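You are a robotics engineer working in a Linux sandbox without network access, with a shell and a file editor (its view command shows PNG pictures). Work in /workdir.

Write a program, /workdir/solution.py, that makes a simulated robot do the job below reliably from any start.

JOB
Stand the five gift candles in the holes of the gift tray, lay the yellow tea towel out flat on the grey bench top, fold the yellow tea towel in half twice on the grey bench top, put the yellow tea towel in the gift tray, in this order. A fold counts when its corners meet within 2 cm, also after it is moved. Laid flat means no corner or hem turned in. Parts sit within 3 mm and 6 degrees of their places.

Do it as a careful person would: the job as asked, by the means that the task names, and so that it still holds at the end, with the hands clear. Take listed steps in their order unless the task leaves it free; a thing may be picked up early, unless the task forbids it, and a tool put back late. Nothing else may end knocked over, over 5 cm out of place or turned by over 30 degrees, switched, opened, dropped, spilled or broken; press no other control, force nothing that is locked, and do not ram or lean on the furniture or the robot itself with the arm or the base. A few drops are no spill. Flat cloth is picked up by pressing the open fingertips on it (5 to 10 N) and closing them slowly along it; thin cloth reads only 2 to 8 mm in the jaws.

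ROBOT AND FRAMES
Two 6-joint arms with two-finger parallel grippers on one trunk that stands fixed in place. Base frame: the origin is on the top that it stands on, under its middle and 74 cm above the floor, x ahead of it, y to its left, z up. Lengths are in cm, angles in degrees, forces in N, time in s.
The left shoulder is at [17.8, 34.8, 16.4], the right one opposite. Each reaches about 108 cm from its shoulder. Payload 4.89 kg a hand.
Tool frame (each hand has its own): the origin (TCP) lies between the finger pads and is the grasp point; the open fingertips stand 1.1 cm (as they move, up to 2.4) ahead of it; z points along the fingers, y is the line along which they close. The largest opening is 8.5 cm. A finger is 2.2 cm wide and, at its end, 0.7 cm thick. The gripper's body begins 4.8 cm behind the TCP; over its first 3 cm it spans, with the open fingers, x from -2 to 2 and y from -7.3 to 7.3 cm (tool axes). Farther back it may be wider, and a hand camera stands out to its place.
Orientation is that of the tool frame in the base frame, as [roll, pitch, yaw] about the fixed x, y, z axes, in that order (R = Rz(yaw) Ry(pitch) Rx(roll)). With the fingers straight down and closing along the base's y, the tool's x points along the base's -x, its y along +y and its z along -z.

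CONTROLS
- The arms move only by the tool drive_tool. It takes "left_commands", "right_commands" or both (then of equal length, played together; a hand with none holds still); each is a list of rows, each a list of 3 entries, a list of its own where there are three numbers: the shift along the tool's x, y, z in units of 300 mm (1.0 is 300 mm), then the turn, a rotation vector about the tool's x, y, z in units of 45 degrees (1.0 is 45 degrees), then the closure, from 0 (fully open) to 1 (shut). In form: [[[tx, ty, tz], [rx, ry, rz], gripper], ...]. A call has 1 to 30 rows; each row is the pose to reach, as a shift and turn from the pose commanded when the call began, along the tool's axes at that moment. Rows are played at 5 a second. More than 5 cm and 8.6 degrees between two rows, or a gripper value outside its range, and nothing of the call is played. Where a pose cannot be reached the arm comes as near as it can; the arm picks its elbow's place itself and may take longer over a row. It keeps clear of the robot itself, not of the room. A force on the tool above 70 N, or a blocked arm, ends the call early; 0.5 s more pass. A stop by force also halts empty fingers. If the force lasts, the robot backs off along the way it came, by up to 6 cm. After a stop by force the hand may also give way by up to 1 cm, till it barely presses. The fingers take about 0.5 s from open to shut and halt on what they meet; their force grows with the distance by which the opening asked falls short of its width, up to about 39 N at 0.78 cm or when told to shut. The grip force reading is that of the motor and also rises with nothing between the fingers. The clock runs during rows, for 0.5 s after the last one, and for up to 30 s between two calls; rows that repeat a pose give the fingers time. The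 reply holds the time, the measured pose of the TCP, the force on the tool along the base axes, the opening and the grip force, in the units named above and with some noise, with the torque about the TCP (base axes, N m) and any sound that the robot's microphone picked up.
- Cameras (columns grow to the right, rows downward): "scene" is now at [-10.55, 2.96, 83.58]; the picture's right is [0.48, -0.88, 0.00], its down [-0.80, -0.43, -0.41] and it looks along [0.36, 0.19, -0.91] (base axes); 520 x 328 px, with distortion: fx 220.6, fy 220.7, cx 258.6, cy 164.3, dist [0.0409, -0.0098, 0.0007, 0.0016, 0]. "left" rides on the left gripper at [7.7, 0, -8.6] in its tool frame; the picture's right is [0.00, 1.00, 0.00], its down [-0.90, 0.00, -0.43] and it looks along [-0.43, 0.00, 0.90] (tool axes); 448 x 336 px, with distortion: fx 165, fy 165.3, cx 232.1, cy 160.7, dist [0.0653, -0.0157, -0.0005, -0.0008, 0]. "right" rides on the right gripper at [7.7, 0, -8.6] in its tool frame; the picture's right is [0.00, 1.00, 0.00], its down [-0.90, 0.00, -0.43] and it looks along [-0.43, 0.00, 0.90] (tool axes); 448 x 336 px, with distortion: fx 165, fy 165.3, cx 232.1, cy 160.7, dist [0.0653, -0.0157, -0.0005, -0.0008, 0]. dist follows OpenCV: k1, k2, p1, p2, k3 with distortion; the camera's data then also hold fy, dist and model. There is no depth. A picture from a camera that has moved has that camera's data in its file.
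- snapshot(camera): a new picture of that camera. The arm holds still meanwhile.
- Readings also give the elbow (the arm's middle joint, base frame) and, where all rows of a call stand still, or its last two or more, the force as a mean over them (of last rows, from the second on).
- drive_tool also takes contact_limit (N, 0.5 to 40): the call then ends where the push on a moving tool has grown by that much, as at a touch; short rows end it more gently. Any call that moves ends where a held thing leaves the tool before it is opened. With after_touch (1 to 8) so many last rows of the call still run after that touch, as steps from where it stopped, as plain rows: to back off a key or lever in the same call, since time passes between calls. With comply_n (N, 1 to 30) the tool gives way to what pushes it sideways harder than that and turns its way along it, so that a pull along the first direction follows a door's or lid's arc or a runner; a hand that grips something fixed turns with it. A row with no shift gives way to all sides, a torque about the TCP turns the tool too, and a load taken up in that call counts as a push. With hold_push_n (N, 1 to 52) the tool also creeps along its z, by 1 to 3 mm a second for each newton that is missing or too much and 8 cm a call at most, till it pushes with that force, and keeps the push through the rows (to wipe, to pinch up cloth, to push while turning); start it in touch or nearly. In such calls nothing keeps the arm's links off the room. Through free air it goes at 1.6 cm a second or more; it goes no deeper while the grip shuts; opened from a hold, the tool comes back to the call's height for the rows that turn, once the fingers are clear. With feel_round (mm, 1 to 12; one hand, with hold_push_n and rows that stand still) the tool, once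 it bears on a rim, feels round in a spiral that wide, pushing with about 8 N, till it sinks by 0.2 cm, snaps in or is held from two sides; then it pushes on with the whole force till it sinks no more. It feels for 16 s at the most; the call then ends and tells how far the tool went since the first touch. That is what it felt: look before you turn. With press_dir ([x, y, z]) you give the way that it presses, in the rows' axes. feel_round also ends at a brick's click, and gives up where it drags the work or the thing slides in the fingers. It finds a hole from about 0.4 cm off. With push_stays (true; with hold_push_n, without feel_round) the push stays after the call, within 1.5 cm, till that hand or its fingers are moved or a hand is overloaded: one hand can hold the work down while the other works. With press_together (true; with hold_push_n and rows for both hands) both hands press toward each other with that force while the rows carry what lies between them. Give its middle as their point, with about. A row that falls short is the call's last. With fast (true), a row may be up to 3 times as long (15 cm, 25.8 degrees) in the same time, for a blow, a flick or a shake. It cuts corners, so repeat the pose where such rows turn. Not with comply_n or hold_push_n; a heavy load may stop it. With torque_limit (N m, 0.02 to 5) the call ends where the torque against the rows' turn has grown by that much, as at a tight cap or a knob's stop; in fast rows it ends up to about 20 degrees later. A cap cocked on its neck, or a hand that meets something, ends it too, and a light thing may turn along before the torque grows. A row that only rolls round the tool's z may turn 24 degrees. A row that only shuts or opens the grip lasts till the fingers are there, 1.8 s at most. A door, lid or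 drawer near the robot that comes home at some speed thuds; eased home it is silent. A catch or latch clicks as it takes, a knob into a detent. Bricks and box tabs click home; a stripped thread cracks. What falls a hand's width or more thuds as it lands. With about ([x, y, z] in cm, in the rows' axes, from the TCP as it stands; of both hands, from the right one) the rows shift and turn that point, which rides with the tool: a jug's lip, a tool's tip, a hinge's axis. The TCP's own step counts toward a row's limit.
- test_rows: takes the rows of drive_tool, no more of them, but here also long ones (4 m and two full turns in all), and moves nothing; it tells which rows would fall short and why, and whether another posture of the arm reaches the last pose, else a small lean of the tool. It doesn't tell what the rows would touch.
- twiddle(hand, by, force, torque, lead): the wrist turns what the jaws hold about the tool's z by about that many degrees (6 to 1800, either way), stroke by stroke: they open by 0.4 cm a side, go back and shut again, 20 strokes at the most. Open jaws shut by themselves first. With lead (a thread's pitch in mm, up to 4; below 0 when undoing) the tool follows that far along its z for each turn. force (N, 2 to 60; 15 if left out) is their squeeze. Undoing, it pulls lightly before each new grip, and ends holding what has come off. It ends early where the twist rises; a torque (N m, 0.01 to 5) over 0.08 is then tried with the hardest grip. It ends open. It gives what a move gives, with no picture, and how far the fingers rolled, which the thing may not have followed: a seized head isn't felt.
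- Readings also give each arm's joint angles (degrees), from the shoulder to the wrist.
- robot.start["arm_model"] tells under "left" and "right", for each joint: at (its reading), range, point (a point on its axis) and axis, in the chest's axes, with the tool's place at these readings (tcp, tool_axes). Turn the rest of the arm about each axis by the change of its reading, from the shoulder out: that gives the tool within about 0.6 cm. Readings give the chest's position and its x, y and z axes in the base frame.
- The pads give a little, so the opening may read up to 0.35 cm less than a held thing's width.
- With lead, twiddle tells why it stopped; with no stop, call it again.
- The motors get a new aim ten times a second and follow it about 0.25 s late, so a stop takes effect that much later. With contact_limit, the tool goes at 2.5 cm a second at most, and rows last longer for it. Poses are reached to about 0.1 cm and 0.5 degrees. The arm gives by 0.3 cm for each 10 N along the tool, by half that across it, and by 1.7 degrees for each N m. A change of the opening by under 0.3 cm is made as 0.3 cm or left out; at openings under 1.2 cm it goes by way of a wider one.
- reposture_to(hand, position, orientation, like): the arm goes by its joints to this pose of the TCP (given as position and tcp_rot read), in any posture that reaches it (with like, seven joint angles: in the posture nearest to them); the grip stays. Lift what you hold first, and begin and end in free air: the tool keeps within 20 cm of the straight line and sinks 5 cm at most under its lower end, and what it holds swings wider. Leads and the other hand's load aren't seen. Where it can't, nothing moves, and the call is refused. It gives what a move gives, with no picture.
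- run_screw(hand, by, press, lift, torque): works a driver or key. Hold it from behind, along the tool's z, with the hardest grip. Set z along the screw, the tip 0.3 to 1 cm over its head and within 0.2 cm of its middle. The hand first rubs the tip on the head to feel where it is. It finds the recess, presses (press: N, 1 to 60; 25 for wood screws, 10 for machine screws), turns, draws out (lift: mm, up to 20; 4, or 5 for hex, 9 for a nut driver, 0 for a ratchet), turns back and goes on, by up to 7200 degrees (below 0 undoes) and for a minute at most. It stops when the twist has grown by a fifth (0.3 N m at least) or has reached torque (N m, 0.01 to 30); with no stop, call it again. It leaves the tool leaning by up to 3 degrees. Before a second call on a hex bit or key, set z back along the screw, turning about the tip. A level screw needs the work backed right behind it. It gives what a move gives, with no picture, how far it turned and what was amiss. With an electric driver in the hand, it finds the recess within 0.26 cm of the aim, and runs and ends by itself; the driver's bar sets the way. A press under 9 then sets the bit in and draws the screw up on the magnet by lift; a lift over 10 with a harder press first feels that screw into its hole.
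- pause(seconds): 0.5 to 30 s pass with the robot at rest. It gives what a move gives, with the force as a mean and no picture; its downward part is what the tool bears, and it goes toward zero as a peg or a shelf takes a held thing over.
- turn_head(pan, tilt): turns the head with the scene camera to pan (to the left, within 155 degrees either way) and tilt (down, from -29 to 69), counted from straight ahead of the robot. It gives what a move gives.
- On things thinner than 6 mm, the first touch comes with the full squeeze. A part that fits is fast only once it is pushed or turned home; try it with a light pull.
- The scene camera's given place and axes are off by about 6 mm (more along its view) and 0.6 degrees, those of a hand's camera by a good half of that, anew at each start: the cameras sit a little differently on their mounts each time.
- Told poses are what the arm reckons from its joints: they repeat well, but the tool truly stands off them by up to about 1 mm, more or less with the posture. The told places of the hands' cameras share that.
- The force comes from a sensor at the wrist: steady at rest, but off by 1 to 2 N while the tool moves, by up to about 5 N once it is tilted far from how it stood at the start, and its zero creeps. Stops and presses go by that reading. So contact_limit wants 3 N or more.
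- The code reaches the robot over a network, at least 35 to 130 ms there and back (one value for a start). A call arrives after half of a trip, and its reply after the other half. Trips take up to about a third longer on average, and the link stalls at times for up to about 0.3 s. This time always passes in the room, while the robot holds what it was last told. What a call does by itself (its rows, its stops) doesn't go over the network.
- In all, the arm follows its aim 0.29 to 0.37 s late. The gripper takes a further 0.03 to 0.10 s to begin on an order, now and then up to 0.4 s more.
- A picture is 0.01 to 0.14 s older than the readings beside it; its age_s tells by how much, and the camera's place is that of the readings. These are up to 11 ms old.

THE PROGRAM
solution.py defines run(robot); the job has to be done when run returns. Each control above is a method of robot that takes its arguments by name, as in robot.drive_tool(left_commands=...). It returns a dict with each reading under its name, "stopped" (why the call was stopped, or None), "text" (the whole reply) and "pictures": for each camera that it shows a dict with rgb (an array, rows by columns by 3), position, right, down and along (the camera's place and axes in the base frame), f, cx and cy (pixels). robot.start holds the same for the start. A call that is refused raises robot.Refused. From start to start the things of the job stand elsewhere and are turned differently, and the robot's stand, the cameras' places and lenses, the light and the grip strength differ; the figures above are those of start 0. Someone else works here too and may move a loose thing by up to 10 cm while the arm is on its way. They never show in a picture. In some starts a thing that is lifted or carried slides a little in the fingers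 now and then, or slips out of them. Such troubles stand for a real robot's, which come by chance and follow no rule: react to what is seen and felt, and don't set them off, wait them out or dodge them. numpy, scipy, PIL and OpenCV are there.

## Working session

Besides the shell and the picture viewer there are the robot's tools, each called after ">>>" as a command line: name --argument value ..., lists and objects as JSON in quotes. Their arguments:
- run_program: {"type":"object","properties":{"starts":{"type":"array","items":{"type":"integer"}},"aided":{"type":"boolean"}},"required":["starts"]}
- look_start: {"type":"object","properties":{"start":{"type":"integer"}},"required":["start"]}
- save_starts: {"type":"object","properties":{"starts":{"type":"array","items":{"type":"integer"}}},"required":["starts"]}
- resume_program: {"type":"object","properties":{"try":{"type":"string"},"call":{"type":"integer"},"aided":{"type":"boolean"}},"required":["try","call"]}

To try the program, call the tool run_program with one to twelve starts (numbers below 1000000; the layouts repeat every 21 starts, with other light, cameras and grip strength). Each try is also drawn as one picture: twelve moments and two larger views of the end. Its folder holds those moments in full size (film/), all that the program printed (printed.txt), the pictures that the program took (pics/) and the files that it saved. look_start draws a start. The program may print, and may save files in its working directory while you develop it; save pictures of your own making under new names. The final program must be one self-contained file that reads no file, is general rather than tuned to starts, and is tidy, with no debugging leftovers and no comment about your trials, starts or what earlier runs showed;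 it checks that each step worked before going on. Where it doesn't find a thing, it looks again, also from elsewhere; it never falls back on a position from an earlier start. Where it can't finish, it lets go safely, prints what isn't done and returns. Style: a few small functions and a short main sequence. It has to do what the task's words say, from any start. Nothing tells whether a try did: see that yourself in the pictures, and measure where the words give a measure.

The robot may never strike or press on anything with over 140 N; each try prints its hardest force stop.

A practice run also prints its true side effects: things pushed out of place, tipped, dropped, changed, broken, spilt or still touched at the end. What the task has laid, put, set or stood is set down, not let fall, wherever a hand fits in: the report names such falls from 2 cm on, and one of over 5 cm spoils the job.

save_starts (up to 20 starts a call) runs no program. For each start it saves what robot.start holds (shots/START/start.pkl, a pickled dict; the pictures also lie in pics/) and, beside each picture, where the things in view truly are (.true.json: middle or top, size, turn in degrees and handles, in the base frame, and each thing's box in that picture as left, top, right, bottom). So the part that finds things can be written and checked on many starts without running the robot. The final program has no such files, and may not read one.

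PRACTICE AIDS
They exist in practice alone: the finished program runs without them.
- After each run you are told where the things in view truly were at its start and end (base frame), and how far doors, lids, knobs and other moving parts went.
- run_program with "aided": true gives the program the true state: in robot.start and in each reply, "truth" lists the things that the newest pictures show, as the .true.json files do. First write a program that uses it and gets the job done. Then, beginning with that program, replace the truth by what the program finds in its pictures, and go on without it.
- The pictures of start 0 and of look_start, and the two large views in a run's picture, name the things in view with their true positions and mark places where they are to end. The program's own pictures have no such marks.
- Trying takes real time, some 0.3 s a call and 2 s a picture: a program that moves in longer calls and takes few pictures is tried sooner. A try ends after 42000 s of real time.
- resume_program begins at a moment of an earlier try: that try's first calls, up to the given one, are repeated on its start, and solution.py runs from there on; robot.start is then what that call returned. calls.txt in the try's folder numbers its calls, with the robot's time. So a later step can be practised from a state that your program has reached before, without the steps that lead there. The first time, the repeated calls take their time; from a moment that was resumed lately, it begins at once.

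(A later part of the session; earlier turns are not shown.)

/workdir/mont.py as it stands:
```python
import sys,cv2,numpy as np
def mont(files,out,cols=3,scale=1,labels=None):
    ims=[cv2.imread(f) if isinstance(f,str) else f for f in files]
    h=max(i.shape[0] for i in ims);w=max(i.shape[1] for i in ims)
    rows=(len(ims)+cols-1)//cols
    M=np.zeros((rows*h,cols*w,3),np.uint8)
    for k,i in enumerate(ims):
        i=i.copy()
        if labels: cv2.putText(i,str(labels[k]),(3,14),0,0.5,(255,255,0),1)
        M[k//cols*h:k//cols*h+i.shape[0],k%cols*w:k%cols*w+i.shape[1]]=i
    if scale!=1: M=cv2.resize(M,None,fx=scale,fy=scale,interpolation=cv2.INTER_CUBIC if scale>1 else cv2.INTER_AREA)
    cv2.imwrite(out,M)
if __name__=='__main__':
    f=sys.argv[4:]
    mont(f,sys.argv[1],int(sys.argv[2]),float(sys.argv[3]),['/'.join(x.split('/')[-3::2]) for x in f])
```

>>> run_program --starts '[200,201,202,203,204,205,206,207,208,209,210,211]' --aided false

```text
start 200: the program ran to its end; ended at 1082 s after 433 calls; force stops 0; side effects: none; picture: runs/059_start200/film.png
truly, at the start (base frame, cm): gift tray middle [35.2, 17.5, 1.5], turned 10.0 degrees; gift candle middle [48.9, 43.3, 3.5], turned 82.0 degrees; gift candle middle [42.2, 44.2, 3.5], turned 82.0 degrees; gift candle middle [35.4, 45.2, 3.5], turned 82.0 degrees; gift candle middle [28.7, 46.2, 3.5], turned 82.0 degrees; gift candle middle [20.3, 48.5, 3.5], turned -130.0 degrees; yellow tea towel middle [39.7, -8.3, 2.2], its own corners [[28.4, -13.7, 0.1], [34.9, -6.3, 0.1], [38.4, -4.2, 3.4], [53.6, -9.2, 0.1]], 20% lying open; grey bench top top [15.7, -10.4, 0.0], turned -90.0 degrees; gift tray top [32.3, 17.0, 0.5], turned 10.0 degrees; green t-shirt middle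 [15.7, 69.3, 3.6], its own corners (two of the hem, then the upper outer ends) [[23.6, 69.0, 0.3], [16.1, 67.1, 0.2], [13.8, 79.3, 0.1], [21.6, 62.2, 0.3]], the middle of its top edge [6.3, 74.6, 0.2], 18% lying open; candle board middle [35.4, 45.2, 0.5], turned 82.0 degrees
truly, at the end (base frame, cm): gift tray middle [35.2, 17.2, 1.5], turned 9.0 degrees; gift candle middle [45.6, 25.2, 3.1], turned 57.0 degrees; gift candle middle [47.6, 12.9, 3.1], turned 57.0 degrees; gift candle middle [46.6, 19.1, 3.1], turned 58.0 degrees; gift candle middle [44.7, 31.3, 3.1], turned 36.0 degrees; gift candle middle [48.6, 6.8, 3.1], turned 25.0 degrees; yellow tea towel middle [32.5, 16.5, 0.8], its own corners [[42.6, 6.5, 0.7], [42.3, 5.9, 0.9], [42.2, 6.0, 1.1], [42.2, 5.8, 0.6]], 26% lying open; grey bench top top [15.7, -10.4, 0.0], turned -90.0 degrees; gift tray top [32.3, 16.8, 0.5], turned 9.0 degrees; tealight pack middle [49.2, -46.8, 1.0], turned 93.0 degrees; birthday candle pack middle [41.4, -46.8, 0.9], turned 93.0 degrees; green mailer right inner wall middle [39.5, -58.6, 0.2], turned to 0.0 degrees (shut 90.0, open 0.0); green mailer right wall top middle [39.5, -62.1, 0.2], turned to 0.0 degrees (shut 90.0, open 0.0); matchbox middle [33.8, -46.8, 0.8], turned 93.0 degrees; green mailer right front ear middle [48.6, -66.7, 0.2], turned to -0.0 degrees (shut 90.0, open 0.0); green mailer right outer wall middle [39.5, -65.7, 0.2], turned to -0.0 degrees (shut 90.0, open 0.0)
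truly, parts that move: green mailer right lid wing turns from 90 (shut) to 0 (open) degrees: 0 at the start, 0 to 0 on the way, 0 at the end; green mailer right inner wall turns from 90 (shut) to 0 (open) degrees: 0 at the start, 0 to 0 on the way, 0 at the end; green mailer right wall top turns from 90 (shut) to 0 (open) degrees: 0 at the start, 0 to 0 on the way, 0 at the end; green mailer right front ear turns from 90 (shut) to 0 (open) degrees: -0 at the start, -0 to -0 on the way, -0 at the end; green mailer right outer wall turns from 90 (shut) to 0 (open) degrees: -0 at the start, -0 to -0 on the way, -0 at the end; green mailer right back ear turns from 90 (shut) to 0 (open) degrees: 0 at the start, 0 to 0 on the way, 0 at the end

start 201: the program ran to its end; ended at 1298 s after 526 calls; force stops 0; side effects: none; picture: runs/059_start201/film.png
truly, at the start (base frame, cm): gift tray middle [31.1, 16.7, 1.5], turned 110.0 degrees; gift candle middle [48.6, 44.9, 3.5], turned 90.0 degrees; gift candle middle [41.8, 44.9, 3.5], turned 90.0 degrees; gift candle middle [35.0, 44.8, 3.5], turned 90.0 degrees; gift candle middle [27.7, 36.9, 1.9], turned -178.0 degrees; gift candle middle [17.5, 47.2, 3.1], turned -131.0 degrees; yellow tea towel middle [34.3, -16.0, 1.7], its own corners [[23.4, -21.2, 0.1], [29.2, -14.3, 0.1], [32.0, 0.5, 0.2], [52.7, -23.8, 0.1]], 30% lying open; grey bench top top [15.7, -10.3, 0.0], turned -90.0 degrees; gift tray top [32.1, 14.0, 0.5], turned 110.0 degrees; tealight pack middle [49.2, -46.8, 1.0], turned 93.0 degrees; green t-shirt middle [15.6, 69.3, 3.6], its own corners (two of the hem, then the upper outer ends) [[23.6, 69.0, 0.3], [16.1, 67.1, 0.2], [13.8, 79.3, 0.1], [21.6, 62.2, 0.3]],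 the middle of its top edge [6.3, 74.7, 0.2], 18% lying open; birthday candle pack middle [41.4, -46.8, 0.9], turned 93.0 degrees; candle board middle [35.0, 44.8, 0.5], turned 90.0 degrees
truly, at the end (base frame, cm): gift tray middle [31.2, 16.8, 1.5], turned 109.0 degrees; gift candle middle [33.3, 29.6, 3.1], turned 6.0 degrees; gift candle middle [27.5, 27.7, 3.1], turned 29.0 degrees; gift candle middle [39.2, 31.7, 3.1], turned 68.0 degrees; gift candle middle [21.5, 25.7, 3.1], turned 8.0 degrees; gift candle middle [15.7, 23.7, 3.1], turned -150.0 degrees; yellow tea towel middle [31.8, 14.5, 0.9], its own corners [[22.9, 3.0, 0.6], [23.8, 3.0, 1.2], [23.2, 2.7, 1.0], [23.6, 2.6, 1.0]], 27% lying open; grey bench top top [15.7, -10.3, 0.0], turned -90.0 degrees; gift tray top [32.2, 14.0, 0.5], turned 109.0 degrees; tealight pack middle [49.2, -46.8, 1.0], turned 93.0 degrees; birthday candle pack middle [41.4, -46.8, 0.9], turned 93.0 degrees; green mailer right inner wall middle [39.5, -58.6, 0.2], turned to 0.0 degrees (shut 90.0, open 0.0); green mailer right wall top middle [39.5, -62.1, 0.2], turned to 0.0 degrees (shut 90.0, open 0.0); matchbox middle [33.8, -46.8, 0.8], turned 93.0 degrees; green mailer right front ear middle [48.6, -66.7, 0.2], turned to -0.0 degrees (shut 90.0, open 0.0); green mailer right outer wall middle [39.5, -65.7, 0.2], turned to -0.0 degrees (shut 90.0, open 0.0)
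truly, parts that move: green mailer right inner wall turns from 90 (shut) to 0 (open) degrees: 0 at the start, 0 to 0 on the way, 0 at the end; green mailer right front ear turns from 90 (shut) to 0 (open) degrees: -0 at the start, -0 to -0 on the way, -0 at the end; green mailer right outer wall turns from 90 (shut) to 0 (open) degrees: -0 at the start, -0 to -0 on the way, -0 at the end; green mailer right back ear turns from 90 (shut) to 0 (open) degrees: 0 at the start, 0 to 0 on the way, 0 at the end; green mailer right wall top turns from 90 (shut) to 0 (open) degrees: 0 at the start, 0 to 0 on the way, 0 at the end; green mailer right lid wing turns from 90 (shut) to 0 (open) degrees: 0 at the start, 0 to 0 on the way, 0 at the end
Looking at the candles anew: a pose is out of reach
Looking at the candles anew: a pose is out of reach
Looking at the candles anew: a pose is out of reach

start 202: the program ran to its end; ended at 946 s after 378 calls; force stops 0; side effects: none; picture: runs/059_start202/film.png
truly, at the start (base frame, cm): gift tray middle [33.1, 18.2, 1.5], turned 107.0 degrees; gift candle middle [50.0, 41.5, 3.5], turned -55.0 degrees; gift candle middle [41.6, 52.8, 1.9], turned 1.0 degrees; gift candle middle [35.5, 44.2, 3.5], turned 90.0 degrees; gift candle middle [28.7, 44.2, 3.5], turned 90.0 degrees; yellow tea towel middle [35.2, -13.9, 1.9], its own corners [[23.8, -19.1, 0.1], [30.4, -12.2, 0.1], [30.7, -6.3, 0.1], [53.3, -19.6, 0.1]], 26% lying open; grey bench top top [15.7, -10.4, 0.0], turned -90.0 degrees; gift tray top [34.0, 15.4, 0.5], turned 107.0 degrees; tealight pack middle [49.2, -46.8, 1.0], turned 93.0 degrees; birthday candle pack middle [41.4, -46.8, 0.9], turned 93.0 degrees; candle board middle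 [35.5, 44.2, 0.5], turned 90.0 degrees
truly, at the end (base frame, cm): gift tray middle [33.2, 18.2, 1.5], turned 107.0 degrees; gift candle middle [35.8, 31.0, 3.1], turned -140.0 degrees; gift candle middle [24.0, 27.5, 3.1], turned -21.0 degrees; gift candle middle [29.9, 29.2, 3.1], turned 30.0 degrees; gift candle middle [18.0, 25.7, 3.1], turned 29.0 degrees; gift candle middle [41.7, 32.8, 3.1], turned 41.0 degrees; yellow tea towel middle [33.6, 15.6, 0.8], its own corners [[24.5, 4.0, 0.9], [25.1, 4.2, 1.0], [24.9, 4.6, 1.2], [24.5, 4.5, 0.7]], 27% lying open; grey bench top top [15.7, -10.4, 0.0], turned -90.0 degrees; gift tray top [34.1, 15.4, 0.5], turned 107.0 degrees; tealight pack middle [49.2, -46.8, 1.0], turned 93.0 degrees; birthday candle pack middle [41.4, -46.8, 0.9], turned 93.0 degrees; green mailer right inner wall middle [39.5, -58.6, 0.2], turned to 0.0 degrees (shut 90.0, open 0.0); matchbox middle [33.8, -46.8, 0.8], turned 93.0 degrees; green mailer right wall top middle [39.5, -62.1, 0.2], turned to 0.0 degrees (shut 90.0, open 0.0); green mailer right front ear middle [48.6, -66.7, 0.2], turned to -0.0 degrees (shut 90.0, open 0.0); green mailer right outer wall middle [39.5, -65.7, 0.2], turned to -0.0 degrees (shut 90.0, open 0.0)
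truly, parts that move: green mailer right inner wall turns from 90 (shut) to 0 (open) degrees: 0 at the start, 0 to 0 on the way, 0 at the end; green mailer right wall top turns from 90 (shut) to 0 (open) degrees: 0 at the start, 0 to 0 on the way, 0 at the end; green mailer right front ear turns from 90 (shut) to 0 (open) degrees: -0 at the start, -0 to -0 on the way, -0 at the end; green mailer right outer wall turns from 90 (shut) to 0 (open) degrees: -0 at the start, -0 to -0 on the way, -0 at the end; green mailer front wall turns from 90 (shut) to 0 (open) degrees: 0 at the start, 0 to 0 on the way, 0 at the end; green mailer right lid wing turns from 90 (shut) to 0 (open) degrees: 0 at the start, 0 to 0 on the way, 0 at the end; green mailer right back ear turns from 90 (shut) to 0 (open) degrees: 0 at the start, 0 to 0 on the way, 0 at the end

start 203: the program ran to its end; ended at 1171 s after 479 calls; force stops 0; side effects: none; picture: runs/059_start203/film.png
truly, at the start (base frame, cm): gift tray middle [34.6, 19.3, 1.5], turned 88.0 degrees; gift candle middle [45.5, 45.5, 3.5], turned 93.0 degrees; gift candle middle [38.7, 45.1, 3.5], turned 93.0 degrees; gift candle middle [31.9, 44.8, 3.5], turned 93.0 degrees; gift candle middle [22.2, 41.2, 3.5], turned 132.0 degrees; gift candle middle [19.1, 52.2, 1.9], turned 0.0 degrees; yellow tea towel middle [33.3, -10.8, 1.9], its own corners [[23.7, -18.2, 0.1], [28.9, -9.4, 0.1], [28.8, 2.5, 2.8], [49.8, -11.5, 0.1]], 23% lying open; grey bench top top [15.7, -10.4, 0.0], turned -90.0 degrees; gift tray top [34.5, 16.4, 0.5], turned 88.0 degrees; green t-shirt middle [15.7, 69.3, 3.6], its own corners (two of the hem, then the upper outer ends) [[23.6, 69.0, 0.3], [16.1, 67.1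, 0.2], [13.8, 79.3, 0.1], [21.6, 62.2, 0.3]], the middle of its top edge [6.3, 74.6, 0.2], 18% lying open; candle board middle [31.9, 44.8, 0.5], turned 93.0 degrees
truly, at the end (base frame, cm): gift tray middle [34.7, 19.3, 1.5], turned 88.0 degrees; gift candle middle [35.0, 30.9, 3.1], turned 153.0 degrees; gift candle middle [41.2, 30.7, 3.1], turned 133.0 degrees; gift candle middle [28.8, 30.9, 3.1], turned 9.0 degrees; gift candle middle [22.6, 31.3, 3.1], turned 96.0 degrees; gift candle middle [47.4, 30.5, 3.1], turned -110.0 degrees; yellow tea towel middle [34.4, 16.7, 0.9], its own corners [[22.0, 8.7, 0.7], [22.4, 9.1, 1.2], [22.5, 8.5, 1.0], [22.4, 8.5, 0.8]], 26% lying open; grey bench top top [15.7, -10.4, 0.0], turned -90.0 degrees; gift tray top [34.6, 16.4, 0.5], turned 88.0 degrees; tealight pack middle [49.2, -46.8, 1.0], turned 93.0 degrees; birthday candle pack middle [41.4, -46.8, 0.9], turned 93.0 degrees; green mailer right inner wall middle [39.5, -58.6, 0.2], turned to 0.0 degrees (shut 90.0, open 0.0); matchbox middle [33.8, -46.8, 0.8], turned 93.0 degrees; green mailer right wall top middle [39.5, -62.1, 0.2], turned to 0.0 degrees (shut 90.0, open 0.0); green mailer right front ear middle [48.6, -66.7, 0.2], turned to -0.0 degrees (shut 90.0, open 0.0); green mailer right outer wall middle [39.5, -65.7, 0.2], turned to -0.0 degrees (shut 90.0, open 0.0)
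truly, parts that move: green mailer right inner wall turns from 90 (shut) to 0 (open) degrees: 0 at the start, 0 to 0 on the way, 0 at the end; green mailer right front ear turns from 90 (shut) to 0 (open) degrees: -0 at the start, -0 to -0 on the way, -0 at the end; green mailer right wall top turns from 90 (shut) to 0 (open) degrees: 0 at the start, 0 to 0 on the way, 0 at the end; green mailer right outer wall turns from 90 (shut) to 0 (open) degrees: -0 at the start, -0 to -0 on the way, -0 at the end; green mailer right back ear turns from 90 (shut) to 0 (open) degrees: 0 at the start, 0 to 0 on the way, 0 at the end; green mailer right lid wing turns from 90 (shut) to 0 (open) degrees: 0 at the start, 0 to 0 on the way, 0 at the end

start 204: the program ran to its end; ended at 966 s after 384 calls; force stops 0; side effects: none; picture: runs/059_start204/film.png
truly, at the start (base frame, cm): gift tray middle [32.8, 16.5, 1.5], turned 78.0 degrees; gift candle middle [52.8, 47.4, 2.6], turned 155.0 degrees; gift candle middle [44.1, 47.9, 3.5], turned -168.0 degrees; gift candle middle [32.9, 47.8, 3.5], turned 102.0 degrees; gift candle middle [20.0, 42.9, 3.5], turned -81.0 degrees; gift candle middle [19.4, 53.1, 1.9], turned 7.0 degrees; yellow tea towel middle [31.7, -9.8, 2.1], its own corners [[21.9, -17.9, 0.1], [27.2, -9.5, 0.1], [27.1, -4.6, 0.1], [46.6, -15.7, 0.1]], 23% lying open; grey bench top top [15.7, -10.4, 0.0], turned -90.0 degrees; gift tray top [32.1, 13.6, 0.5], turned 78.0 degrees; green t-shirt middle [15.7, 69.3, 3.6], its own corners (two of the hem, then the upper outer ends) [[23.6, 69.0, 0.3], [16.1, 67.1, 0.2], [13.8, 79.3, 0.1], [21.6, 62.2, 0.3]], the middle of its top edge [6.3, 74.6, 0.2], 18% lying open; tealight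 pack middle [49.2, -46.8, 1.0], turned 93.0 degrees; candle board middle [32.9, 47.8, 0.5], turned 102.0 degrees; birthday candle pack middle [41.4, -46.8, 0.9], turned 93.0 degrees; matchbox middle [33.8, -46.8, 0.8], turned 93.0 degrees
truly, at the end (base frame, cm): gift tray middle [32.9, 16.5, 1.5], turned 78.0 degrees; gift candle middle [47.4, 25.2, 3.1], turned 118.0 degrees; gift candle middle [35.3, 27.9, 3.1], turned -131.0 degrees; gift candle middle [41.5, 26.5, 3.1], turned 126.0 degrees; gift candle middle [23.3, 30.4, 3.1], turned -118.0 degrees; gift candle middle [29.3, 29.2, 3.1], turned 65.0 degrees; yellow tea towel middle [32.0, 13.9, 0.8], its own corners [[18.6, 8.0, 0.8], [19.1, 8.4, 0.9], [19.0, 8.7, 1.1], [18.4, 8.1, 0.6]], 26% lying open; grey bench top top [15.7, -10.4, 0.0], turned -90.0 degrees; gift tray top [32.3, 13.7, 0.5], turned 78.0 degrees; tealight pack middle [49.2, -46.8, 1.0], turned 93.0 degrees; birthday candle pack middle [41.4, -46.8, 0.9], turned 93.0 degrees; green mailer right inner wall middle [39.5, -58.6, 0.2], turned to 0.0 degrees (shut 90.0, open 0.0); green mailer right wall top middle [39.5, -62.1, 0.2], turned to 0.0 degrees (shut 90.0, open 0.0); matchbox middle [33.8, -46.8, 0.8], turned 93.0 degrees; green mailer right front ear middle [48.6, -66.7, 0.2], turned to -0.0 degrees (shut 90.0, open 0.0); green mailer right outer wall middle [39.5, -65.7, 0.2], turned to -0.0 degrees (shut 90.0, open 0.0)
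truly, parts that move: green mailer right inner wall turns from 90 (shut) to 0 (open) degrees: 0 at the start, 0 to 0 on the way, 0 at the end; green mailer right wall top turns from 90 (shut) to 0 (open) degrees: 0 at the start, 0 to 0 on the way, 0 at the end; green mailer right front ear turns from 90 (shut) to 0 (open) degrees: -0 at the start, -0 to -0 on the way, -0 at the end; green mailer right outer wall turns from 90 (shut) to 0 (open) degrees: -0 at the start, -0 to -0 on the way, -0 at the end; green mailer right back ear turns from 90 (shut) to 0 (open) degrees: 0 at the start, 0 to 0 on the way, 0 at the end; green mailer right lid wing turns from 90 (shut) to 0 (open) degrees: 0 at the start, 0 to 0 on the way, 0 at the end

start 205: the program ran to its end; ended at 827 s after 337 calls; force stops 0; side effects: none; picture: runs/059_start205/film.png
truly, at the start (base frame, cm): gift tray middle [29.6, 17.6, 1.5], turned 80.0 degrees; gift candle middle [50.3, 44.1, 3.5], turned 22.0 degrees; gift candle middle [44.7, 47.3, 3.5], turned 88.0 degrees; gift candle middle [39.0, 47.5, 3.5], turned -55.0 degrees; gift candle middle [31.5, 44.7, 3.5], turned -26.0 degrees; gift candle middle [24.7, 39.6, 2.6], turned 20.0 degrees; yellow tea towel middle [32.0, -9.2, 2.0], its own corners [[20.8, -14.7, 0.1], [27.3, -7.3, 0.1], [31.5, -3.3, 1.7], [49.4, -15.4, 0.1]], 25% lying open; grey bench top top [15.7, -10.4, 0.0], turned -90.0 degrees; gift tray top [29.1, 14.7, 0.5], turned 80.0 degrees; tealight pack middle [49.2, -46.8, 1.0], turned 93.0 degrees; candle board middle [37.9, 47.5, 0.5], turned 88.0 degrees
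truly, at the end (base frame, cm): gift tray middle [29.8, 17.7, 1.5], turned 80.0 degrees; gift candle middle [44.2, 26.8, 3.1], turned -3.0 degrees; gift candle middle [32.0, 29.0, 3.1], turned -10.0 degrees; gift candle middle [38.0, 27.9, 3.1], turned -19.0 degrees; gift candle middle [25.9, 30.1, 3.1], turned -87.0 degrees; gift candle middle [19.8, 31.3, 3.1], turned -28.0 degrees; yellow tea towel middle [29.3, 15.1, 0.8], its own corners [[15.8, 9.1, 0.6], [16.6, 9.7, 1.1], [16.2, 8.7, 0.9], [15.8, 9.1, 0.8]], 26% lying open; grey bench top top [15.7, -10.4, 0.0], turned -90.0 degrees; gift tray top [29.3, 14.8, 0.5], turned 80.0 degrees; tealight pack middle [49.2, -46.8, 1.0], turned 93.0 degrees; birthday candle pack middle [41.4, -46.8, 0.9], turned 93.0 degrees; green mailer right inner wall middle [39.5, -58.6, 0.2], turned to 0.0 degrees (shut 90.0, open 0.0); green mailer right wall top middle [39.5, -62.1, 0.2], turned to 0.0 degrees (shut 90.0, open 0.0); matchbox middle [33.8, -46.8, 0.8], turned 93.0 degrees; green mailer right front ear middle [48.6, -66.7, 0.2], turned to -0.0 degrees (shut 90.0, open 0.0); green mailer right outer wall middle [39.5, -65.7, 0.2], turned to -0.0 degrees (shut 90.0, open 0.0)
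truly, parts that move: green mailer right outer wall turns from 90 (shut) to 0 (open) degrees: -0 at the start, -0 to -0 on the way, -0 at the end; green mailer right back ear turns from 90 (shut) to 0 (open) degrees: 0 at the start, 0 to 0 on the way, 0 at the end; green mailer right lid wing turns from 90 (shut) to 0 (open) degrees: 0 at the start, 0 to 0 on the way, 0 at the end; green mailer right inner wall turns from 90 (shut) to 0 (open) degrees: 0 at the start, 0 to 0 on the way, 0 at the end; green mailer right wall top turns from 90 (shut) to 0 (open) degrees: 0 at the start, 0 to 0 on the way, 0 at the end; green mailer right front ear turns from 90 (shut) to 0 (open) degrees: -0 at the start, -0 to -0 on the way, -0 at the end

start 206: the program ran to its end; ended at 2846 s after 1136 calls; force stops 0; side effects: none; picture: runs/059_start206/film.png
truly, at the start (base frame, cm): gift tray middle [30.2, 19.7, 1.5], turned 101.0 degrees; gift candle middle [48.8, 44.6, 3.5], turned 90.0 degrees; gift candle middle [42.0, 44.5, 3.5], turned 90.0 degrees; gift candle middle [35.8, 52.6, 1.9], turned -178.0 degrees; gift candle middle [27.7, 43.7, 3.5], turned 142.0 degrees; gift candle middle [21.6, 44.4, 3.5], turned 90.0 degrees; yellow tea towel middle [32.2, -14.5, 2.0], its own corners [[21.5, -19.4, 0.1], [27.7, -12.0, 0.1], [30.4, 1.8, 0.1], [48.7, -18.0, 0.1]], 24% lying open; grey bench top top [15.7, -10.4, 0.0], turned -90.0 degrees; gift tray top [30.8, 16.8, 0.5], turned 101.0 degrees; green t-shirt middle [15.7, 69.3, 3.6], its own corners (two of the hem, then the upper outer ends) [[23.6, 69.0, 0.3], [16.1, 67.1, 0.2], [13.8, 79.3, 0.1], [21.6, 62.2, 0.3]], the middle of its top edge [6.3, 74.6, 0.2], 18% lying open; tealight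 pack middle [49.2, -46.8, 1.0], turned 93.0 degrees; candle board middle [35.2, 44.5, 0.5], turned 90.0 degrees; birthday candle pack middle [41.4, -46.8, 0.9], turned 93.0 degrees
truly, at the end (base frame, cm): gift tray middle [30.4, 19.6, 1.5], turned 100.0 degrees; gift candle middle [34.4, 32.0, 3.1], turned -7.0 degrees; gift candle middle [28.4, 30.9, 3.1], turned 30.0 degrees; gift candle middle [16.1, 28.7, 3.1], turned -124.0 degrees; gift candle middle [40.5, 33.2, 3.1], turned 106.0 degrees; gift candle middle [22.3, 29.8, 3.1], turned 65.0 degrees; yellow tea towel middle [31.3, 16.7, 1.0], its own corners [[22.2, 6.4, 1.2], [21.9, 6.5, 1.6], [20.6, 6.8, 1.8], [20.7, 6.8, 1.4]], 26% lying open; grey bench top top [15.7, -10.4, 0.0], turned -90.0 degrees; gift tray top [30.9, 16.7, 0.5], turned 100.0 degrees; tealight pack middle [49.2, -46.8, 1.0], turned 93.0 degrees; birthday candle pack middle [41.4, -46.8, 0.9], turned 93.0 degrees; green mailer right inner wall middle [39.5, -58.6, 0.2], turned to 0.0 degrees (shut 90.0, open 0.0); green mailer right wall top middle [39.5, -62.1, 0.2], turned to 0.0 degrees (shut 90.0, open 0.0); matchbox middle [33.8, -46.8, 0.8], turned 93.0 degrees; green mailer right front ear middle [48.6, -66.7, 0.2], turned to -0.0 degrees (shut 90.0, open 0.0); green mailer right outer wall middle [39.5, -65.7, 0.2], turned to -0.0 degrees (shut 90.0, open 0.0)
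truly, parts that move: green mailer right inner wall turns from 90 (shut) to 0 (open) degrees: 0 at the start, 0 to 0 on the way, 0 at the end; green mailer right wall top turns from 90 (shut) to 0 (open) degrees: 0 at the start, 0 to 0 on the way, 0 at the end; green mailer right front ear turns from 90 (shut) to 0 (open) degrees: -0 at the start, -0 to -0 on the way, -0 at the end; green mailer right outer wall turns from 90 (shut) to 0 (open) degrees: -0 at the start, -0 to -0 on the way, -0 at the end; green mailer right lid wing turns from 90 (shut) to 0 (open) degrees: 0 at the start, 0 to 0 on the way, 0 at the end; green mailer right back ear turns from 90 (shut) to 0 (open) degrees: 0 at the start, 0 to 0 on the way, 0 at the end
Spreading the towel anew: stopped in row 1 (left hand): the held thing left the tool; the commanded pose is now the measured one
Spreading the towel anew: stopped in row 6 (left hand): the held thing left the tool; the commanded pose is now the measured one
Spreading the towel anew: stopped in row 1 (left hand): the held thing left the tool; the commanded pose is now the measured one
Spreading the towel anew: the left hand can't get hold of the towel's edge
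Spreading the towel anew: stopped in row 15 (left hand): the held thing left the tool; the commanded pose is now the measured one
Starting over with the towel: the towel does not lie flat

start 207: the program ran to its end; ended at 882 s after 341 calls; force stops 0; side effects: none; picture: runs/059_start207/film.png
truly, at the start (base frame, cm): gift tray middle [34.8, 15.4, 1.5], turned 89.0 degrees; gift candle middle [48.7, 43.9, 3.5], turned 155.0 degrees; gift candle middle [41.5, 47.8, 3.5], turned 174.0 degrees; gift candle middle [34.9, 43.7, 3.5], turned 71.0 degrees; gift candle middle [25.0, 44.3, 3.5], turned 115.0 degrees; gift candle middle [18.7, 47.8, 2.6], turned -18.0 degrees; yellow tea towel middle [32.0, -15.4, 1.8], its own corners [[20.3, -19.8, 0.1], [27.3, -13.2, 0.1], [30.6, -0.6, 2.5], [48.4, -24.4, 0.1]], 27% lying open; grey bench top top [15.7, -10.4, 0.0], turned -90.0 degrees; gift tray top [34.8, 12.5, 0.5], turned 89.0 degrees; tealight pack middle [49.2, -46.8, 1.0], turned 93.0 degrees; green t-shirt middle [15.7, 69.3, 3.6], its own corners (two of the hem, then the upper outer ends) [[23.6, 69.0, 0.3], [16.1, 67.1, 0.2], [13.8, 79.3, 0.1], [21.6, 62.2, 0.3]], the middle of its top edge [6.3, 74.6, 0.2], 18% lying open; birthday candle pack middle [41.4, -46.8, 0.9], turned 93.0 degrees; matchbox middle [33.8, -46.8, 0.8], turned 93.0 degrees; candle board middle [33.3, 43.4, 0.5], turned 101.0 degrees
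truly, at the end (base frame, cm): gift tray middle [35.6, 15.6, 1.5], turned 89.0 degrees; gift candle middle [35.9, 27.1, 3.1], turned -145.0 degrees; gift candle middle [42.0, 26.9, 3.1], turned -153.0 degrees; gift candle middle [29.7, 27.2, 3.1], turned -2.0 degrees; gift candle middle [23.5, 27.3, 3.1], turned 31.0 degrees; gift candle middle [48.3, 26.8, 3.1], turned -171.0 degrees; yellow tea towel middle [35.1, 13.2, 0.8], its own corners [[22.8, 5.0, 0.6], [23.5, 5.3, 1.1], [23.2, 5.0, 0.9], [23.3, 4.7, 0.9]], 27% lying open; grey bench top top [15.7, -10.4, 0.0], turned -90.0 degrees; gift tray top [35.5, 12.7, 0.5], turned 89.0 degrees; tealight pack middle [49.2, -46.8, 1.0], turned 93.0 degrees; birthday candle pack middle [41.4, -46.8, 0.9], turned 93.0 degrees; green mailer right inner wall middle [39.5, -58.6, 0.2], turned to 0.0 degrees (shut 90.0, open 0.0); green mailer right wall top middle [39.5, -62.1, 0.2], turned to 0.0 degrees (shut 90.0, open 0.0); matchbox middle [33.8, -46.8, 0.8], turned 93.0 degrees; green mailer right front ear middle [48.6, -66.7, 0.2], turned to -0.0 degrees (shut 90.0, open 0.0); green mailer right outer wall middle [39.5, -65.7, 0.2], turned to -0.0 degrees (shut 90.0, open 0.0)
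truly, parts that move: green mailer right inner wall turns from 90 (shut) to 0 (open) degrees: 0 at the start, 0 to 0 on the way, 0 at the end; green mailer right wall top turns from 90 (shut) to 0 (open) degrees: 0 at the start, 0 to 0 on the way, 0 at the end; green mailer right front ear turns from 90 (shut) to 0 (open) degrees: -0 at the start, -0 to -0 on the way, -0 at the end; green mailer right outer wall turns from 90 (shut) to 0 (open) degrees: -0 at the start, -0 to -0 on the way, -0 at the end; green mailer right back ear turns from 90 (shut) to 0 (open) degrees: 0 at the start, 0 to 0 on the way, 0 at the end; green mailer right lid wing turns from 90 (shut) to 0 (open) degrees: 0 at the start, 0 to 0 on the way, 0 at the end

start 208: the program ran to its end; ended at 1099 s after 434 calls; force stops 0; side effects: none; picture: runs/059_start208/film.png
truly, at the start (base frame, cm): gift tray middle [26.0, 16.8, 1.5], turned 15.0 degrees; gift candle middle [50.7, 45.8, 3.5], turned 94.0 degrees; gift candle middle [44.3, 40.2, 3.5], turned -161.0 degrees; gift candle middle [37.7, 43.1, 3.5], turned 93.0 degrees; gift candle middle [30.9, 42.8, 3.5], turned 93.0 degrees; gift candle middle [24.2, 40.7, 3.5], turned -63.0 degrees; yellow tea towel middle [33.1, -8.8, 2.0], its own corners [[22.0, -13.9, 0.1], [28.0, -6.8, 0.1], [34.6, -2.7, 2.3], [50.2, -16.4, 0.1]], 25% lying open; grey bench top top [15.7, -10.4, 0.0], turned -90.0 degrees; gift tray top [23.2, 16.1, 0.5], turned 15.0 degrees; candle board middle [37.7, 43.1, 0.5], turned 93.0 degrees
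truly, at the end (base frame, cm): gift tray middle [26.2, 16.8, 1.5], turned 14.0 degrees; gift candle middle [37.5, 19.7, 3.1], turned 77.0 degrees; gift candle middle [35.9, 25.6, 3.1], turned 174.0 degrees; gift candle middle [39.0, 13.6, 3.1], turned 68.0 degrees; gift candle middle [40.5, 7.7, 3.1], turned -54.0 degrees; gift candle middle [34.4, 31.6, 3.1], turned -77.0 degrees; yellow tea towel middle [23.1, 15.8, 0.8], its own corners [[33.7, 6.1, 0.6], [33.8, 6.5, 1.3], [34.3, 6.4, 0.9], [34.3, 6.3, 0.8]], 27% lying open; grey bench top top [15.7, -10.4, 0.0], turned -90.0 degrees; gift tray top [23.4, 16.1, 0.5], turned 14.0 degrees; tealight pack middle [49.2, -46.8, 1.0], turned 93.0 degrees; birthday candle pack middle [41.4, -46.8, 0.9], turned 93.0 degrees; green mailer right inner wall middle [39.5, -58.6, 0.2], turned to 0.0 degrees (shut 90.0, open 0.0); green mailer right wall top middle [39.5, -62.1, 0.2], turned to 0.0 degrees (shut 90.0, open 0.0); matchbox middle [33.8, -46.8, 0.8], turned 93.0 degrees; green mailer right front ear middle [48.6, -66.7, 0.2], turned to -0.0 degrees (shut 90.0, open 0.0); green mailer right outer wall middle [39.5, -65.7, 0.2], turned to -0.0 degrees (shut 90.0, open 0.0)
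truly, parts that move: green mailer right back ear turns from 90 (shut) to 0 (open) degrees: 0 at the start, 0 to 0 on the way, 0 at the end; green mailer right lid wing turns from 90 (shut) to 0 (open) degrees: 0 at the start, 0 to 0 on the way, 0 at the end; green mailer back wall turns from 90 (shut) to 0 (open) degrees: -0 at the start, -0 to -0 on the way, -0 at the end; green mailer right inner wall turns from 90 (shut) to 0 (open) degrees: 0 at the start, 0 to 0 on the way, 0 at the end; green mailer right wall top turns from 90 (shut) to 0 (open) degrees: 0 at the start, 0 to 0 on the way, 0 at the end; green mailer right front ear turns from 90 (shut) to 0 (open) degrees: -0 at the start, -0 to -0 on the way, -0 at the end; green mailer right outer wall turns from 90 (shut) to 0 (open) degrees: -0 at the start, -0 to -0 on the way, -0 at the end

start 209: the program ran to its end; ended at 904 s after 370 calls; force stops 0; side effects: none; picture: runs/059_start209/film.png
truly, at the start (base frame, cm): gift tray middle [33.9, 19.5, 1.5], turned 89.0 degrees; gift candle middle [49.5, 41.2, 3.5], turned -18.0 degrees; gift candle middle [43.3, 43.6, 3.5], turned 87.0 degrees; gift candle middle [35.3, 42.5, 3.5], turned 65.0 degrees; gift candle middle [29.7, 44.3, 3.5], turned 87.0 degrees; gift candle middle [22.4, 47.4, 3.5], turned 67.0 degrees; yellow tea towel middle [36.1, -8.5, 2.0], its own corners [[25.9, -15.3, 0.1], [31.3, -8.0, 0.1], [31.0, -2.6, 0.1], [52.8, -13.3, 0.1]], 24% lying open; grey bench top top [15.7, -10.4, 0.0], turned -90.0 degrees; gift tray top [33.8, 16.6, 0.5], turned 89.0 degrees; green t-shirt middle [15.7, 69.3, 3.6], its own corners (two of the hem, then the upper outer ends) [[23.6, 69.0, 0.3], [16.1, 67.1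, 0.2], [13.8, 79.3, 0.1], [21.6, 62.2, 0.3]], the middle of its top edge [6.3, 74.6, 0.2], 18% lying open; candle board middle [36.5, 44.0, 0.5], turned 87.0 degrees
truly, at the end (base frame, cm): gift tray middle [34.1, 19.5, 1.5], turned 88.0 degrees; gift candle middle [40.7, 30.9, 3.1], turned 29.0 degrees; gift candle middle [46.9, 30.6, 3.1], turned 74.0 degrees; gift candle middle [34.4, 31.1, 3.1], turned 125.0 degrees; gift candle middle [28.2, 31.3, 3.1], turned 0.0 degrees; gift candle middle [22.1, 31.4, 3.1], turned -6.0 degrees; yellow tea towel middle [33.7, 16.8, 0.9], its own corners [[21.5, 8.2, 0.6], [21.7, 8.7, 0.9], [21.6, 9.6, 1.1], [22.2, 8.1, 0.6]], 25% lying open; grey bench top top [15.7, -10.4, 0.0], turned -90.0 degrees; gift tray top [34.0, 16.6, 0.5], turned 88.0 degrees; tealight pack middle [49.2, -46.8, 1.0], turned 93.0 degrees; birthday candle pack middle [41.4, -46.8, 0.9], turned 93.0 degrees; green mailer right inner wall middle [39.5, -58.6, 0.2], turned to 0.0 degrees (shut 90.0, open 0.0); green mailer right wall top middle [39.5, -62.1, 0.2], turned to 0.0 degrees (shut 90.0, open 0.0); matchbox middle [33.8, -46.8, 0.8], turned 93.0 degrees; green mailer right front ear middle [48.6, -66.7, 0.2], turned to -0.0 degrees (shut 90.0, open 0.0); green mailer right outer wall middle [39.5, -65.7, 0.2], turned to -0.0 degrees (shut 90.0, open 0.0)
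truly, parts that move: green mailer right inner wall turns from 90 (shut) to 0 (open) degrees: 0 at the start, 0 to 0 on the way, 0 at the end; green mailer right lid wing turns from 90 (shut) to 0 (open) degrees: 0 at the start, 0 to 0 on the way, 0 at the end; green mailer back wall turns from 90 (shut) to 0 (open) degrees: -0 at the start, -0 to -0 on the way, -0 at the end; green mailer lid turns from 90 (shut) to 0 (open) degrees: -0 at the start, -0 to -0 on the way, -0 at the end; green mailer right wall top turns from 90 (shut) to 0 (open) degrees: 0 at the start, 0 to 0 on the way, 0 at the end; green mailer right front ear turns from 90 (shut) to 0 (open) degrees: -0 at the start, -0 to -0 on the way, -0 at the end; green mailer right outer wall turns from 90 (shut) to 0 (open) degrees: -0 at the start, -0 to -0 on the way, -0 at the end; green mailer right back ear turns from 90 (shut) to 0 (open) degrees: 0 at the start, 0 to 0 on the way, 0 at the end

start 210: the program ran to its end; ended at 908 s after 365 calls; force stops 0; side effects: none; picture: runs/059_start210/film.png
truly, at the start (base frame, cm): gift tray middle [33.3, 18.9, 1.5], turned 99.0 degrees; gift candle middle [47.7, 43.4, 3.5], turned -168.0 degrees; gift candle middle [39.5, 46.7, 3.5], turned 89.0 degrees; gift candle middle [18.2, 48.7, 3.5], turned 90.0 degrees; gift candle middle [29.9, 45.8, 3.5], turned -149.0 degrees; gift candle middle [20.6, 40.1, 2.6], turned 84.0 degrees; yellow tea towel middle [34.6, -14.5, 1.9], its own corners [[24.3, -20.6, 0.1], [30.4, -13.4, 0.1], [32.1, -1.0, 4.6], [46.0, -18.6, 0.1]], 22% lying open; grey bench top top [15.7, -10.4, 0.0], turned -90.0 degrees; gift tray top [33.8, 16.0, 0.5], turned 99.0 degrees; green t-shirt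 middle [15.7, 69.3, 3.6], its own corners (two of the hem, then the upper outer ends) [[23.6, 69.0, 0.3], [16.1, 67.1, 0.2], [13.8, 79.3, 0.1], [21.6, 62.2, 0.3]], the middle of its top edge [6.3, 74.6, 0.2], 18% lying open; tealight pack middle [49.2, -46.8, 1.0], turned 93.0 degrees; candle board middle [32.7, 46.9, 0.5], turned 89.0 degrees; birthday candle pack middle [41.4, -46.8, 0.9], turned 93.0 degrees; matchbox middle [33.8, -46.8, 0.8], turned 93.0 degrees
truly, at the end (base frame, cm): gift tray middle [33.4, 19.0, 1.5], turned 99.0 degrees; gift candle middle [37.9, 31.3, 3.1], turned -108.0 degrees; gift candle middle [44.0, 32.2, 3.1], turned 63.0 degrees; gift candle middle [25.6, 29.5, 3.1], turned 53.0 degrees; gift candle middle [31.8, 30.4, 3.1], turned 127.0 degrees; gift candle middle [19.5, 28.6, 3.1], turned 83.0 degrees; yellow tea towel middle [33.4, 16.2, 0.8], its own corners [[23.0, 5.8, 0.7], [23.2, 6.3, 0.9], [23.0, 6.3, 1.1], [22.7, 6.3, 0.6]], 26% lying open; grey bench top top [15.7, -10.4, 0.0], turned -90.0 degrees; gift tray top [33.8, 16.1, 0.5], turned 99.0 degrees; tealight pack middle [49.2, -46.8, 1.0], turned 93.0 degrees; birthday candle pack middle [41.4, -46.8, 0.9], turned 93.0 degrees; green mailer right inner wall middle [39.5, -58.6, 0.2], turned to 0.0 degrees (shut 90.0, open 0.0); green mailer right wall top middle [39.5, -62.1, 0.2], turned to 0.0 degrees (shut 90.0, open 0.0); matchbox middle [33.8, -46.8, 0.8], turned 93.0 degrees; green mailer right front ear middle [48.6, -66.7, 0.2], turned to -0.0 degrees (shut 90.0, open 0.0); green mailer right outer wall middle [39.5, -65.7, 0.2], turned to -0.0 degrees (shut 90.0, open 0.0)
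truly, parts that move: green mailer right inner wall turns from 90 (shut) to 0 (open) degrees: 0 at the start, 0 to 0 on the way, 0 at the end; green mailer right wall top turns from 90 (shut) to 0 (open) degrees: 0 at the start, 0 to 0 on the way, 0 at the end; green mailer right front ear turns from 90 (shut) to 0 (open) degrees: -0 at the start, -0 to -0 on the way, -0 at the end; green mailer right outer wall turns from 90 (shut) to 0 (open) degrees: -0 at the start, -0 to -0 on the way, -0 at the end; green mailer right back ear turns from 90 (shut) to 0 (open) degrees: 0 at the start, 0 to 0 on the way, 0 at the end; green mailer right lid wing turns from 90 (shut) to 0 (open) degrees: 0 at the start, 0 to 0 on the way, 0 at the end

start 211: the program ran to its end; ended at 3816 s after 1476 calls; force stops 0; side effects: none; picture: runs/059_start211/film.png
truly, at the start (base frame, cm): gift tray middle [35.3, 21.2, 1.5], turned -86.0 degrees; gift candle middle [49.9, 48.5, 3.5], turned 97.0 degrees; gift candle middle [43.1, 47.7, 3.5], turned 97.0 degrees; gift candle middle [36.4, 46.8, 3.5], turned 97.0 degrees; gift candle middle [29.6, 46.0, 3.5], turned 97.0 degrees; gift candle middle [23.9, 46.5, 3.5], turned 119.0 degrees; yellow tea towel middle [39.0, -8.9, 2.1], its own corners [[28.8, -15.9, 0.1], [33.8, -7.3, 0.1], [34.6, -0.3, 0.9], [53.5, -11.9, 0.1]], 24% lying open; grey bench top top [15.7, -10.4, 0.0], turned -90.0 degrees; gift tray top [35.1, 24.1, 0.5], turned -86.0 degrees; green t-shirt middle [15.7, 69.3, 3.6], its own corners (two of the hem, then the upper outer ends) [[23.6, 69.0, 0.3], [16.1, 67.1, 0.2], [13.8, 79.3, 0.1], [21.6, 62.2, 0.3]], the middle of its top edge [6.3, 74.6, 0.2], 18% lying open; candle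 board middle [36.4, 46.8, 0.5], turned 97.0 degrees
truly, at the end (base frame, cm): gift tray middle [35.6, 20.7, 1.5], turned -86.0 degrees; gift candle middle [36.5, 9.2, 3.1], turned -22.0 degrees; gift candle middle [42.7, 9.7, 3.1], turned -10.0 degrees; gift candle middle [30.4, 8.7, 3.1], turned -11.0 degrees; gift candle middle [24.1, 8.2, 3.1], turned 108.0 degrees; gift candle middle [48.9, 10.1, 3.1], turned -99.0 degrees; yellow tea towel middle [35.2, 23.6, 0.9], its own corners [[23.9, 14.0, 0.9], [24.1, 14.3, 1.1], [23.8, 15.4, 1.2], [24.8, 14.1, 0.6]], 26% lying open; grey bench top top [15.7, -10.4, 0.0], turned -90.0 degrees; gift tray top [35.4, 23.6, 0.5], turned -86.0 degrees; tealight pack middle [49.2, -46.8, 1.0], turned 93.0 degrees; birthday candle pack middle [41.4, -46.8, 0.9], turned 93.0 degrees; green mailer right inner wall middle [39.5, -58.6, 0.2], turned to 0.0 degrees (shut 90.0, open 0.0); green mailer right wall top middle [39.5, -62.1, 0.2], turned to 0.0 degrees (shut 90.0, open 0.0); matchbox middle [33.8, -46.8, 0.8], turned 93.0 degrees; green mailer right front ear middle [48.6, -66.7, 0.2], turned to -0.0 degrees (shut 90.0, open 0.0); green mailer right outer wall middle [39.5, -65.7, 0.2], turned to -0.0 degrees (shut 90.0, open 0.0)
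truly, parts that move: green mailer right lid wing turns from 90 (shut) to 0 (open) degrees: 0 at the start, 0 to 0 on the way, 0 at the end; green mailer right inner wall turns from 90 (shut) to 0 (open) degrees: 0 at the start, 0 to 0 on the way, 0 at the end; green mailer right wall top turns from 90 (shut) to 0 (open) degrees: 0 at the start, 0 to 0 on the way, 0 at the end; green mailer right front ear turns from 90 (shut) to 0 (open) degrees: -0 at the start, -0 to -0 on the way, -0 at the end; green mailer right outer wall turns from 90 (shut) to 0 (open) degrees: -0 at the start, -0 to -0 on the way, -0 at the end; green mailer right back ear turns from 90 (shut) to 0 (open) degrees: 0 at the start, 0 to 0 on the way, 0 at the end
Starting over with the towel: a pose is out of reach
Starting over with the towel: the towel's corners don't meet
Starting over with the towel: a pose is out of reach
Spreading the towel anew: a pose is out of reach
```

```bash
cd /workdir && ls runs/059_start206 && ls runs/059_start206/pics | wc -l && ls runs/059_start206/film && head -20 runs/059_start206/calls.txt | cut -c1-250 && cat runs/059_start206/printed.txt | cut -c1-300 | head -30
```

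```text
calls.txt
film
film.png
pics
printed.txt
solution.py
296
00_0s.png
01_55s.png
02_147s.png
03_259s.png
04_417s.png
05_641s.png
06_991s.png
07_1222s.png
08_1508s.png
09_1859s.png
10_2412s.png
11_2846s.png
1 3.1 s drive_tool
2 7.0 s drive_tool
3 7.1 s snapshot
4 9.6 s drive_tool
5 9.7 s snapshot
6 13.6 s drive_tool
7 13.7 s snapshot
8 19.4 s drive_tool
9 19.4 s snapshot
10 22.9 s drive_tool
11 27.8 s drive_tool
12 27.9 s snapshot
13 31.7 s drive_tool
14 31.8 s snapshot
15 35.1 s drive_tool
16 35.1 s snapshot
17 38.5 s drive_tool
18 40.5 s drive_tool
19 40.6 s snapshot
20 44.5 s drive_tool
Spreading the towel anew: stopped in row 1 (left hand): the held thing left the tool; the commanded pose is now the measured one
Spreading the towel anew: stopped in row 6 (left hand): the held thing left the tool; the commanded pose is now the measured one
Spreading the towel anew: stopped in row 1 (left hand): the held thing left the tool; the commanded pose is now the measured one
Spreading the towel anew: the left hand can't get hold of the towel's edge
Spreading the towel anew: stopped in row 15 (left hand): the held thing left the tool; the commanded pose is now the measured one
Starting over with the towel: the towel does not lie flat
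```

```bash
cd /workdir && cat > m59.py <<'EOF'
import numpy as np, itertools
D={200:([35.2,17.2,9],[[45.6,25.2],[47.6,12.9],[46.6,19.1],[44.7,31.3],[48.6,6.8]],[[42.6,6.5,0.7],[42.3,5.9,0.9],[42.2,6.0,1.1],[42.2,5.8,0.6]]),
201:([31.2,16.8,109],[[33.3,29.6],[27.5,27.7],[39.2,31.7],[21.5,25.7],[15.7,23.7]],[[22.9,3.0,0.6],[23.8,3.0,1.2],[23.2,2.7,1.0],[23.6,2.6,1.0]]),
202:([33.2,18.2,107],[[35.8,31.0],[24.0,27.5],[29.9,29.2],[18.0,25.7],[41.7,32.8]],[[24.5,4.0,0.9],[25.1,4.2,1.0],[24.9,4.6,1.2],[24.5,4.5,0.7]]),
203:([34.7,19.3,88],[[35.0,30.9],[41.2,30.7],[28.8,30.9],[22.6,31.3],[47.4,30.5]],[[22.0,8.7,0.7],[22.4,9.1,1.2],[22.5,8.5,1.0],[22.4,8.5,0.8]]),
204:([32.9,16.5,78],[[47.4,25.2],[35.3,27.9],[41.5,26.5],[23.3,30.4],[29.3,29.2]],[[18.6,8.0,0.8],[19.1,8.4,0.9],[19.0,8.7,1.1],[18.4,8.1,0.6]]),
205:([29.8,17.7,80],[[44.2,26.8],[32.0,29.0],[38.0,27.9],[25.9,30.1],[19.8,31.3]],[[15.8,9.1,0.6],[16.6,9.7,1.1],[16.2,8.7,0.9],[15.8,9.1,0.8]]),
206:([30.4,19.6,100],[[34.4,32.0],[28.4,30.9],[16.1,28.7],[40.5,33.2],[22.3,29.8]],[[22.2,6.4,1.2],[21.9,6.5,1.6],[20.6,6.8,1.8],[20.7,6.8,1.4]]),
207:([35.6,15.6,89],[[35.9,27.1],[42.0,26.9],[29.7,27.2],[23.5,27.3],[48.3,26.8]],[[22.8,5.0,0.6],[23.5,5.3,1.1],[23.2,5.0,0.9],[23.3,4.7,0.9]]),
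208:([26.2,16.8,14],[[37.5,19.7],[35.9,25.6],[39.0,13.6],[40.5,7.7],[34.4,31.6]],[[33.7,6.1,0.6],[33.8,6.5,1.3],[34.3,6.4,0.9],[34.3,6.3,0.8]]),
209:([34.1,19.5,88],[[40.7,30.9],[46.9,30.6],[34.4,31.1],[28.2,31.3],[22.1,31.4]],[[21.5,8.2,0.6],[21.7,8.7,0.9],[21.6,9.6,1.1],[22.2,8.1,0.6]]),
210:([33.4,19.0,99],[[37.9,31.3],[44.0,32.2],[25.6,29.5],[31.8,30.4],[19.5,28.6]],[[23.0,5.8,0.7],[23.2,6.3,0.9],[23.0,6.3,1.1],[22.7,6.3,0.6]]),
211:([35.6,20.7,-86],[[36.5,9.2],[42.7,9.7],[30.4,8.7],[24.1,8.2],[48.9,10.1]],[[23.9,14.0,0.9],[24.1,14.3,1.1],[23.8,15.4,1.2],[24.8,14.1,0.6]])}
for s,(t,c,k) in D.items():
    k=np.array(k); sp=max(np.linalg.norm(a-b) for a,b in itertools.combinations(k,2))
    best=9
    for dy in np.linspace(-.5,.5,11):
        a=np.radians(t[2]+dy); R=np.array([[np.cos(a),-np.sin(a)],[np.sin(a),np.cos(a)]])
        H=np.array([[11.5,6.2*i] for i in range(-2,3)])@R.T+t[:2]
        best=min(best,np.linalg.norm(np.array(c)[:,None]-H,axis=-1).min(1).max())
    print(s,'corner spread %.2f'%sp,'candle off %.2f'%best)
EOF
python3 m59.py; cat pn.py
```

```text
200 corner spread 0.81 candle off 0.11
201 corner spread 1.08 candle off 0.10
202 corner spread 0.78 candle off 0.08
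203 corner spread 0.75 candle off 0.13
204 corner spread 0.98 candle off 0.16
205 corner spread 1.12 candle off 0.12
206 corner spread 1.75 candle off 0.08
207 corner spread 0.91 candle off 0.08
208 corner spread 0.81 candle off 0.17
209 corner spread 1.69 candle off 0.13
210 corner spread 0.64 candle off 0.10
211 corner spread 1.75 candle off 0.11
"""pn.py cols scale run:call run:call ...  -> v/a.png, the program's pictures by call number."""
import sys,glob
from mont import mont
fs=[];ls=[]
for a in sys.argv[3:]:
    r,ns=a.split(':'); r=glob.glob('runs/'+r)[0]
    F=dict(zip([int(l.split()[0]) for l in open(r+'/calls.txt') if 'snapshot' in l][::-1],sorted((f for f in glob.glob(r+'/pics/*.png') if '/000_' not in f),key=lambda f:int(f.split('/')[-1].split('_')[0]))[::-1]))
    for n in ns.split(','):
        if int(n) in F: fs.append(F[int(n)]); ls.append(r.split('start')[1]+':'+n)
        else: print('no',n)
mont(fs,'v/a.png',int(sys.argv[1]),float(sys.argv[2]),ls)
```

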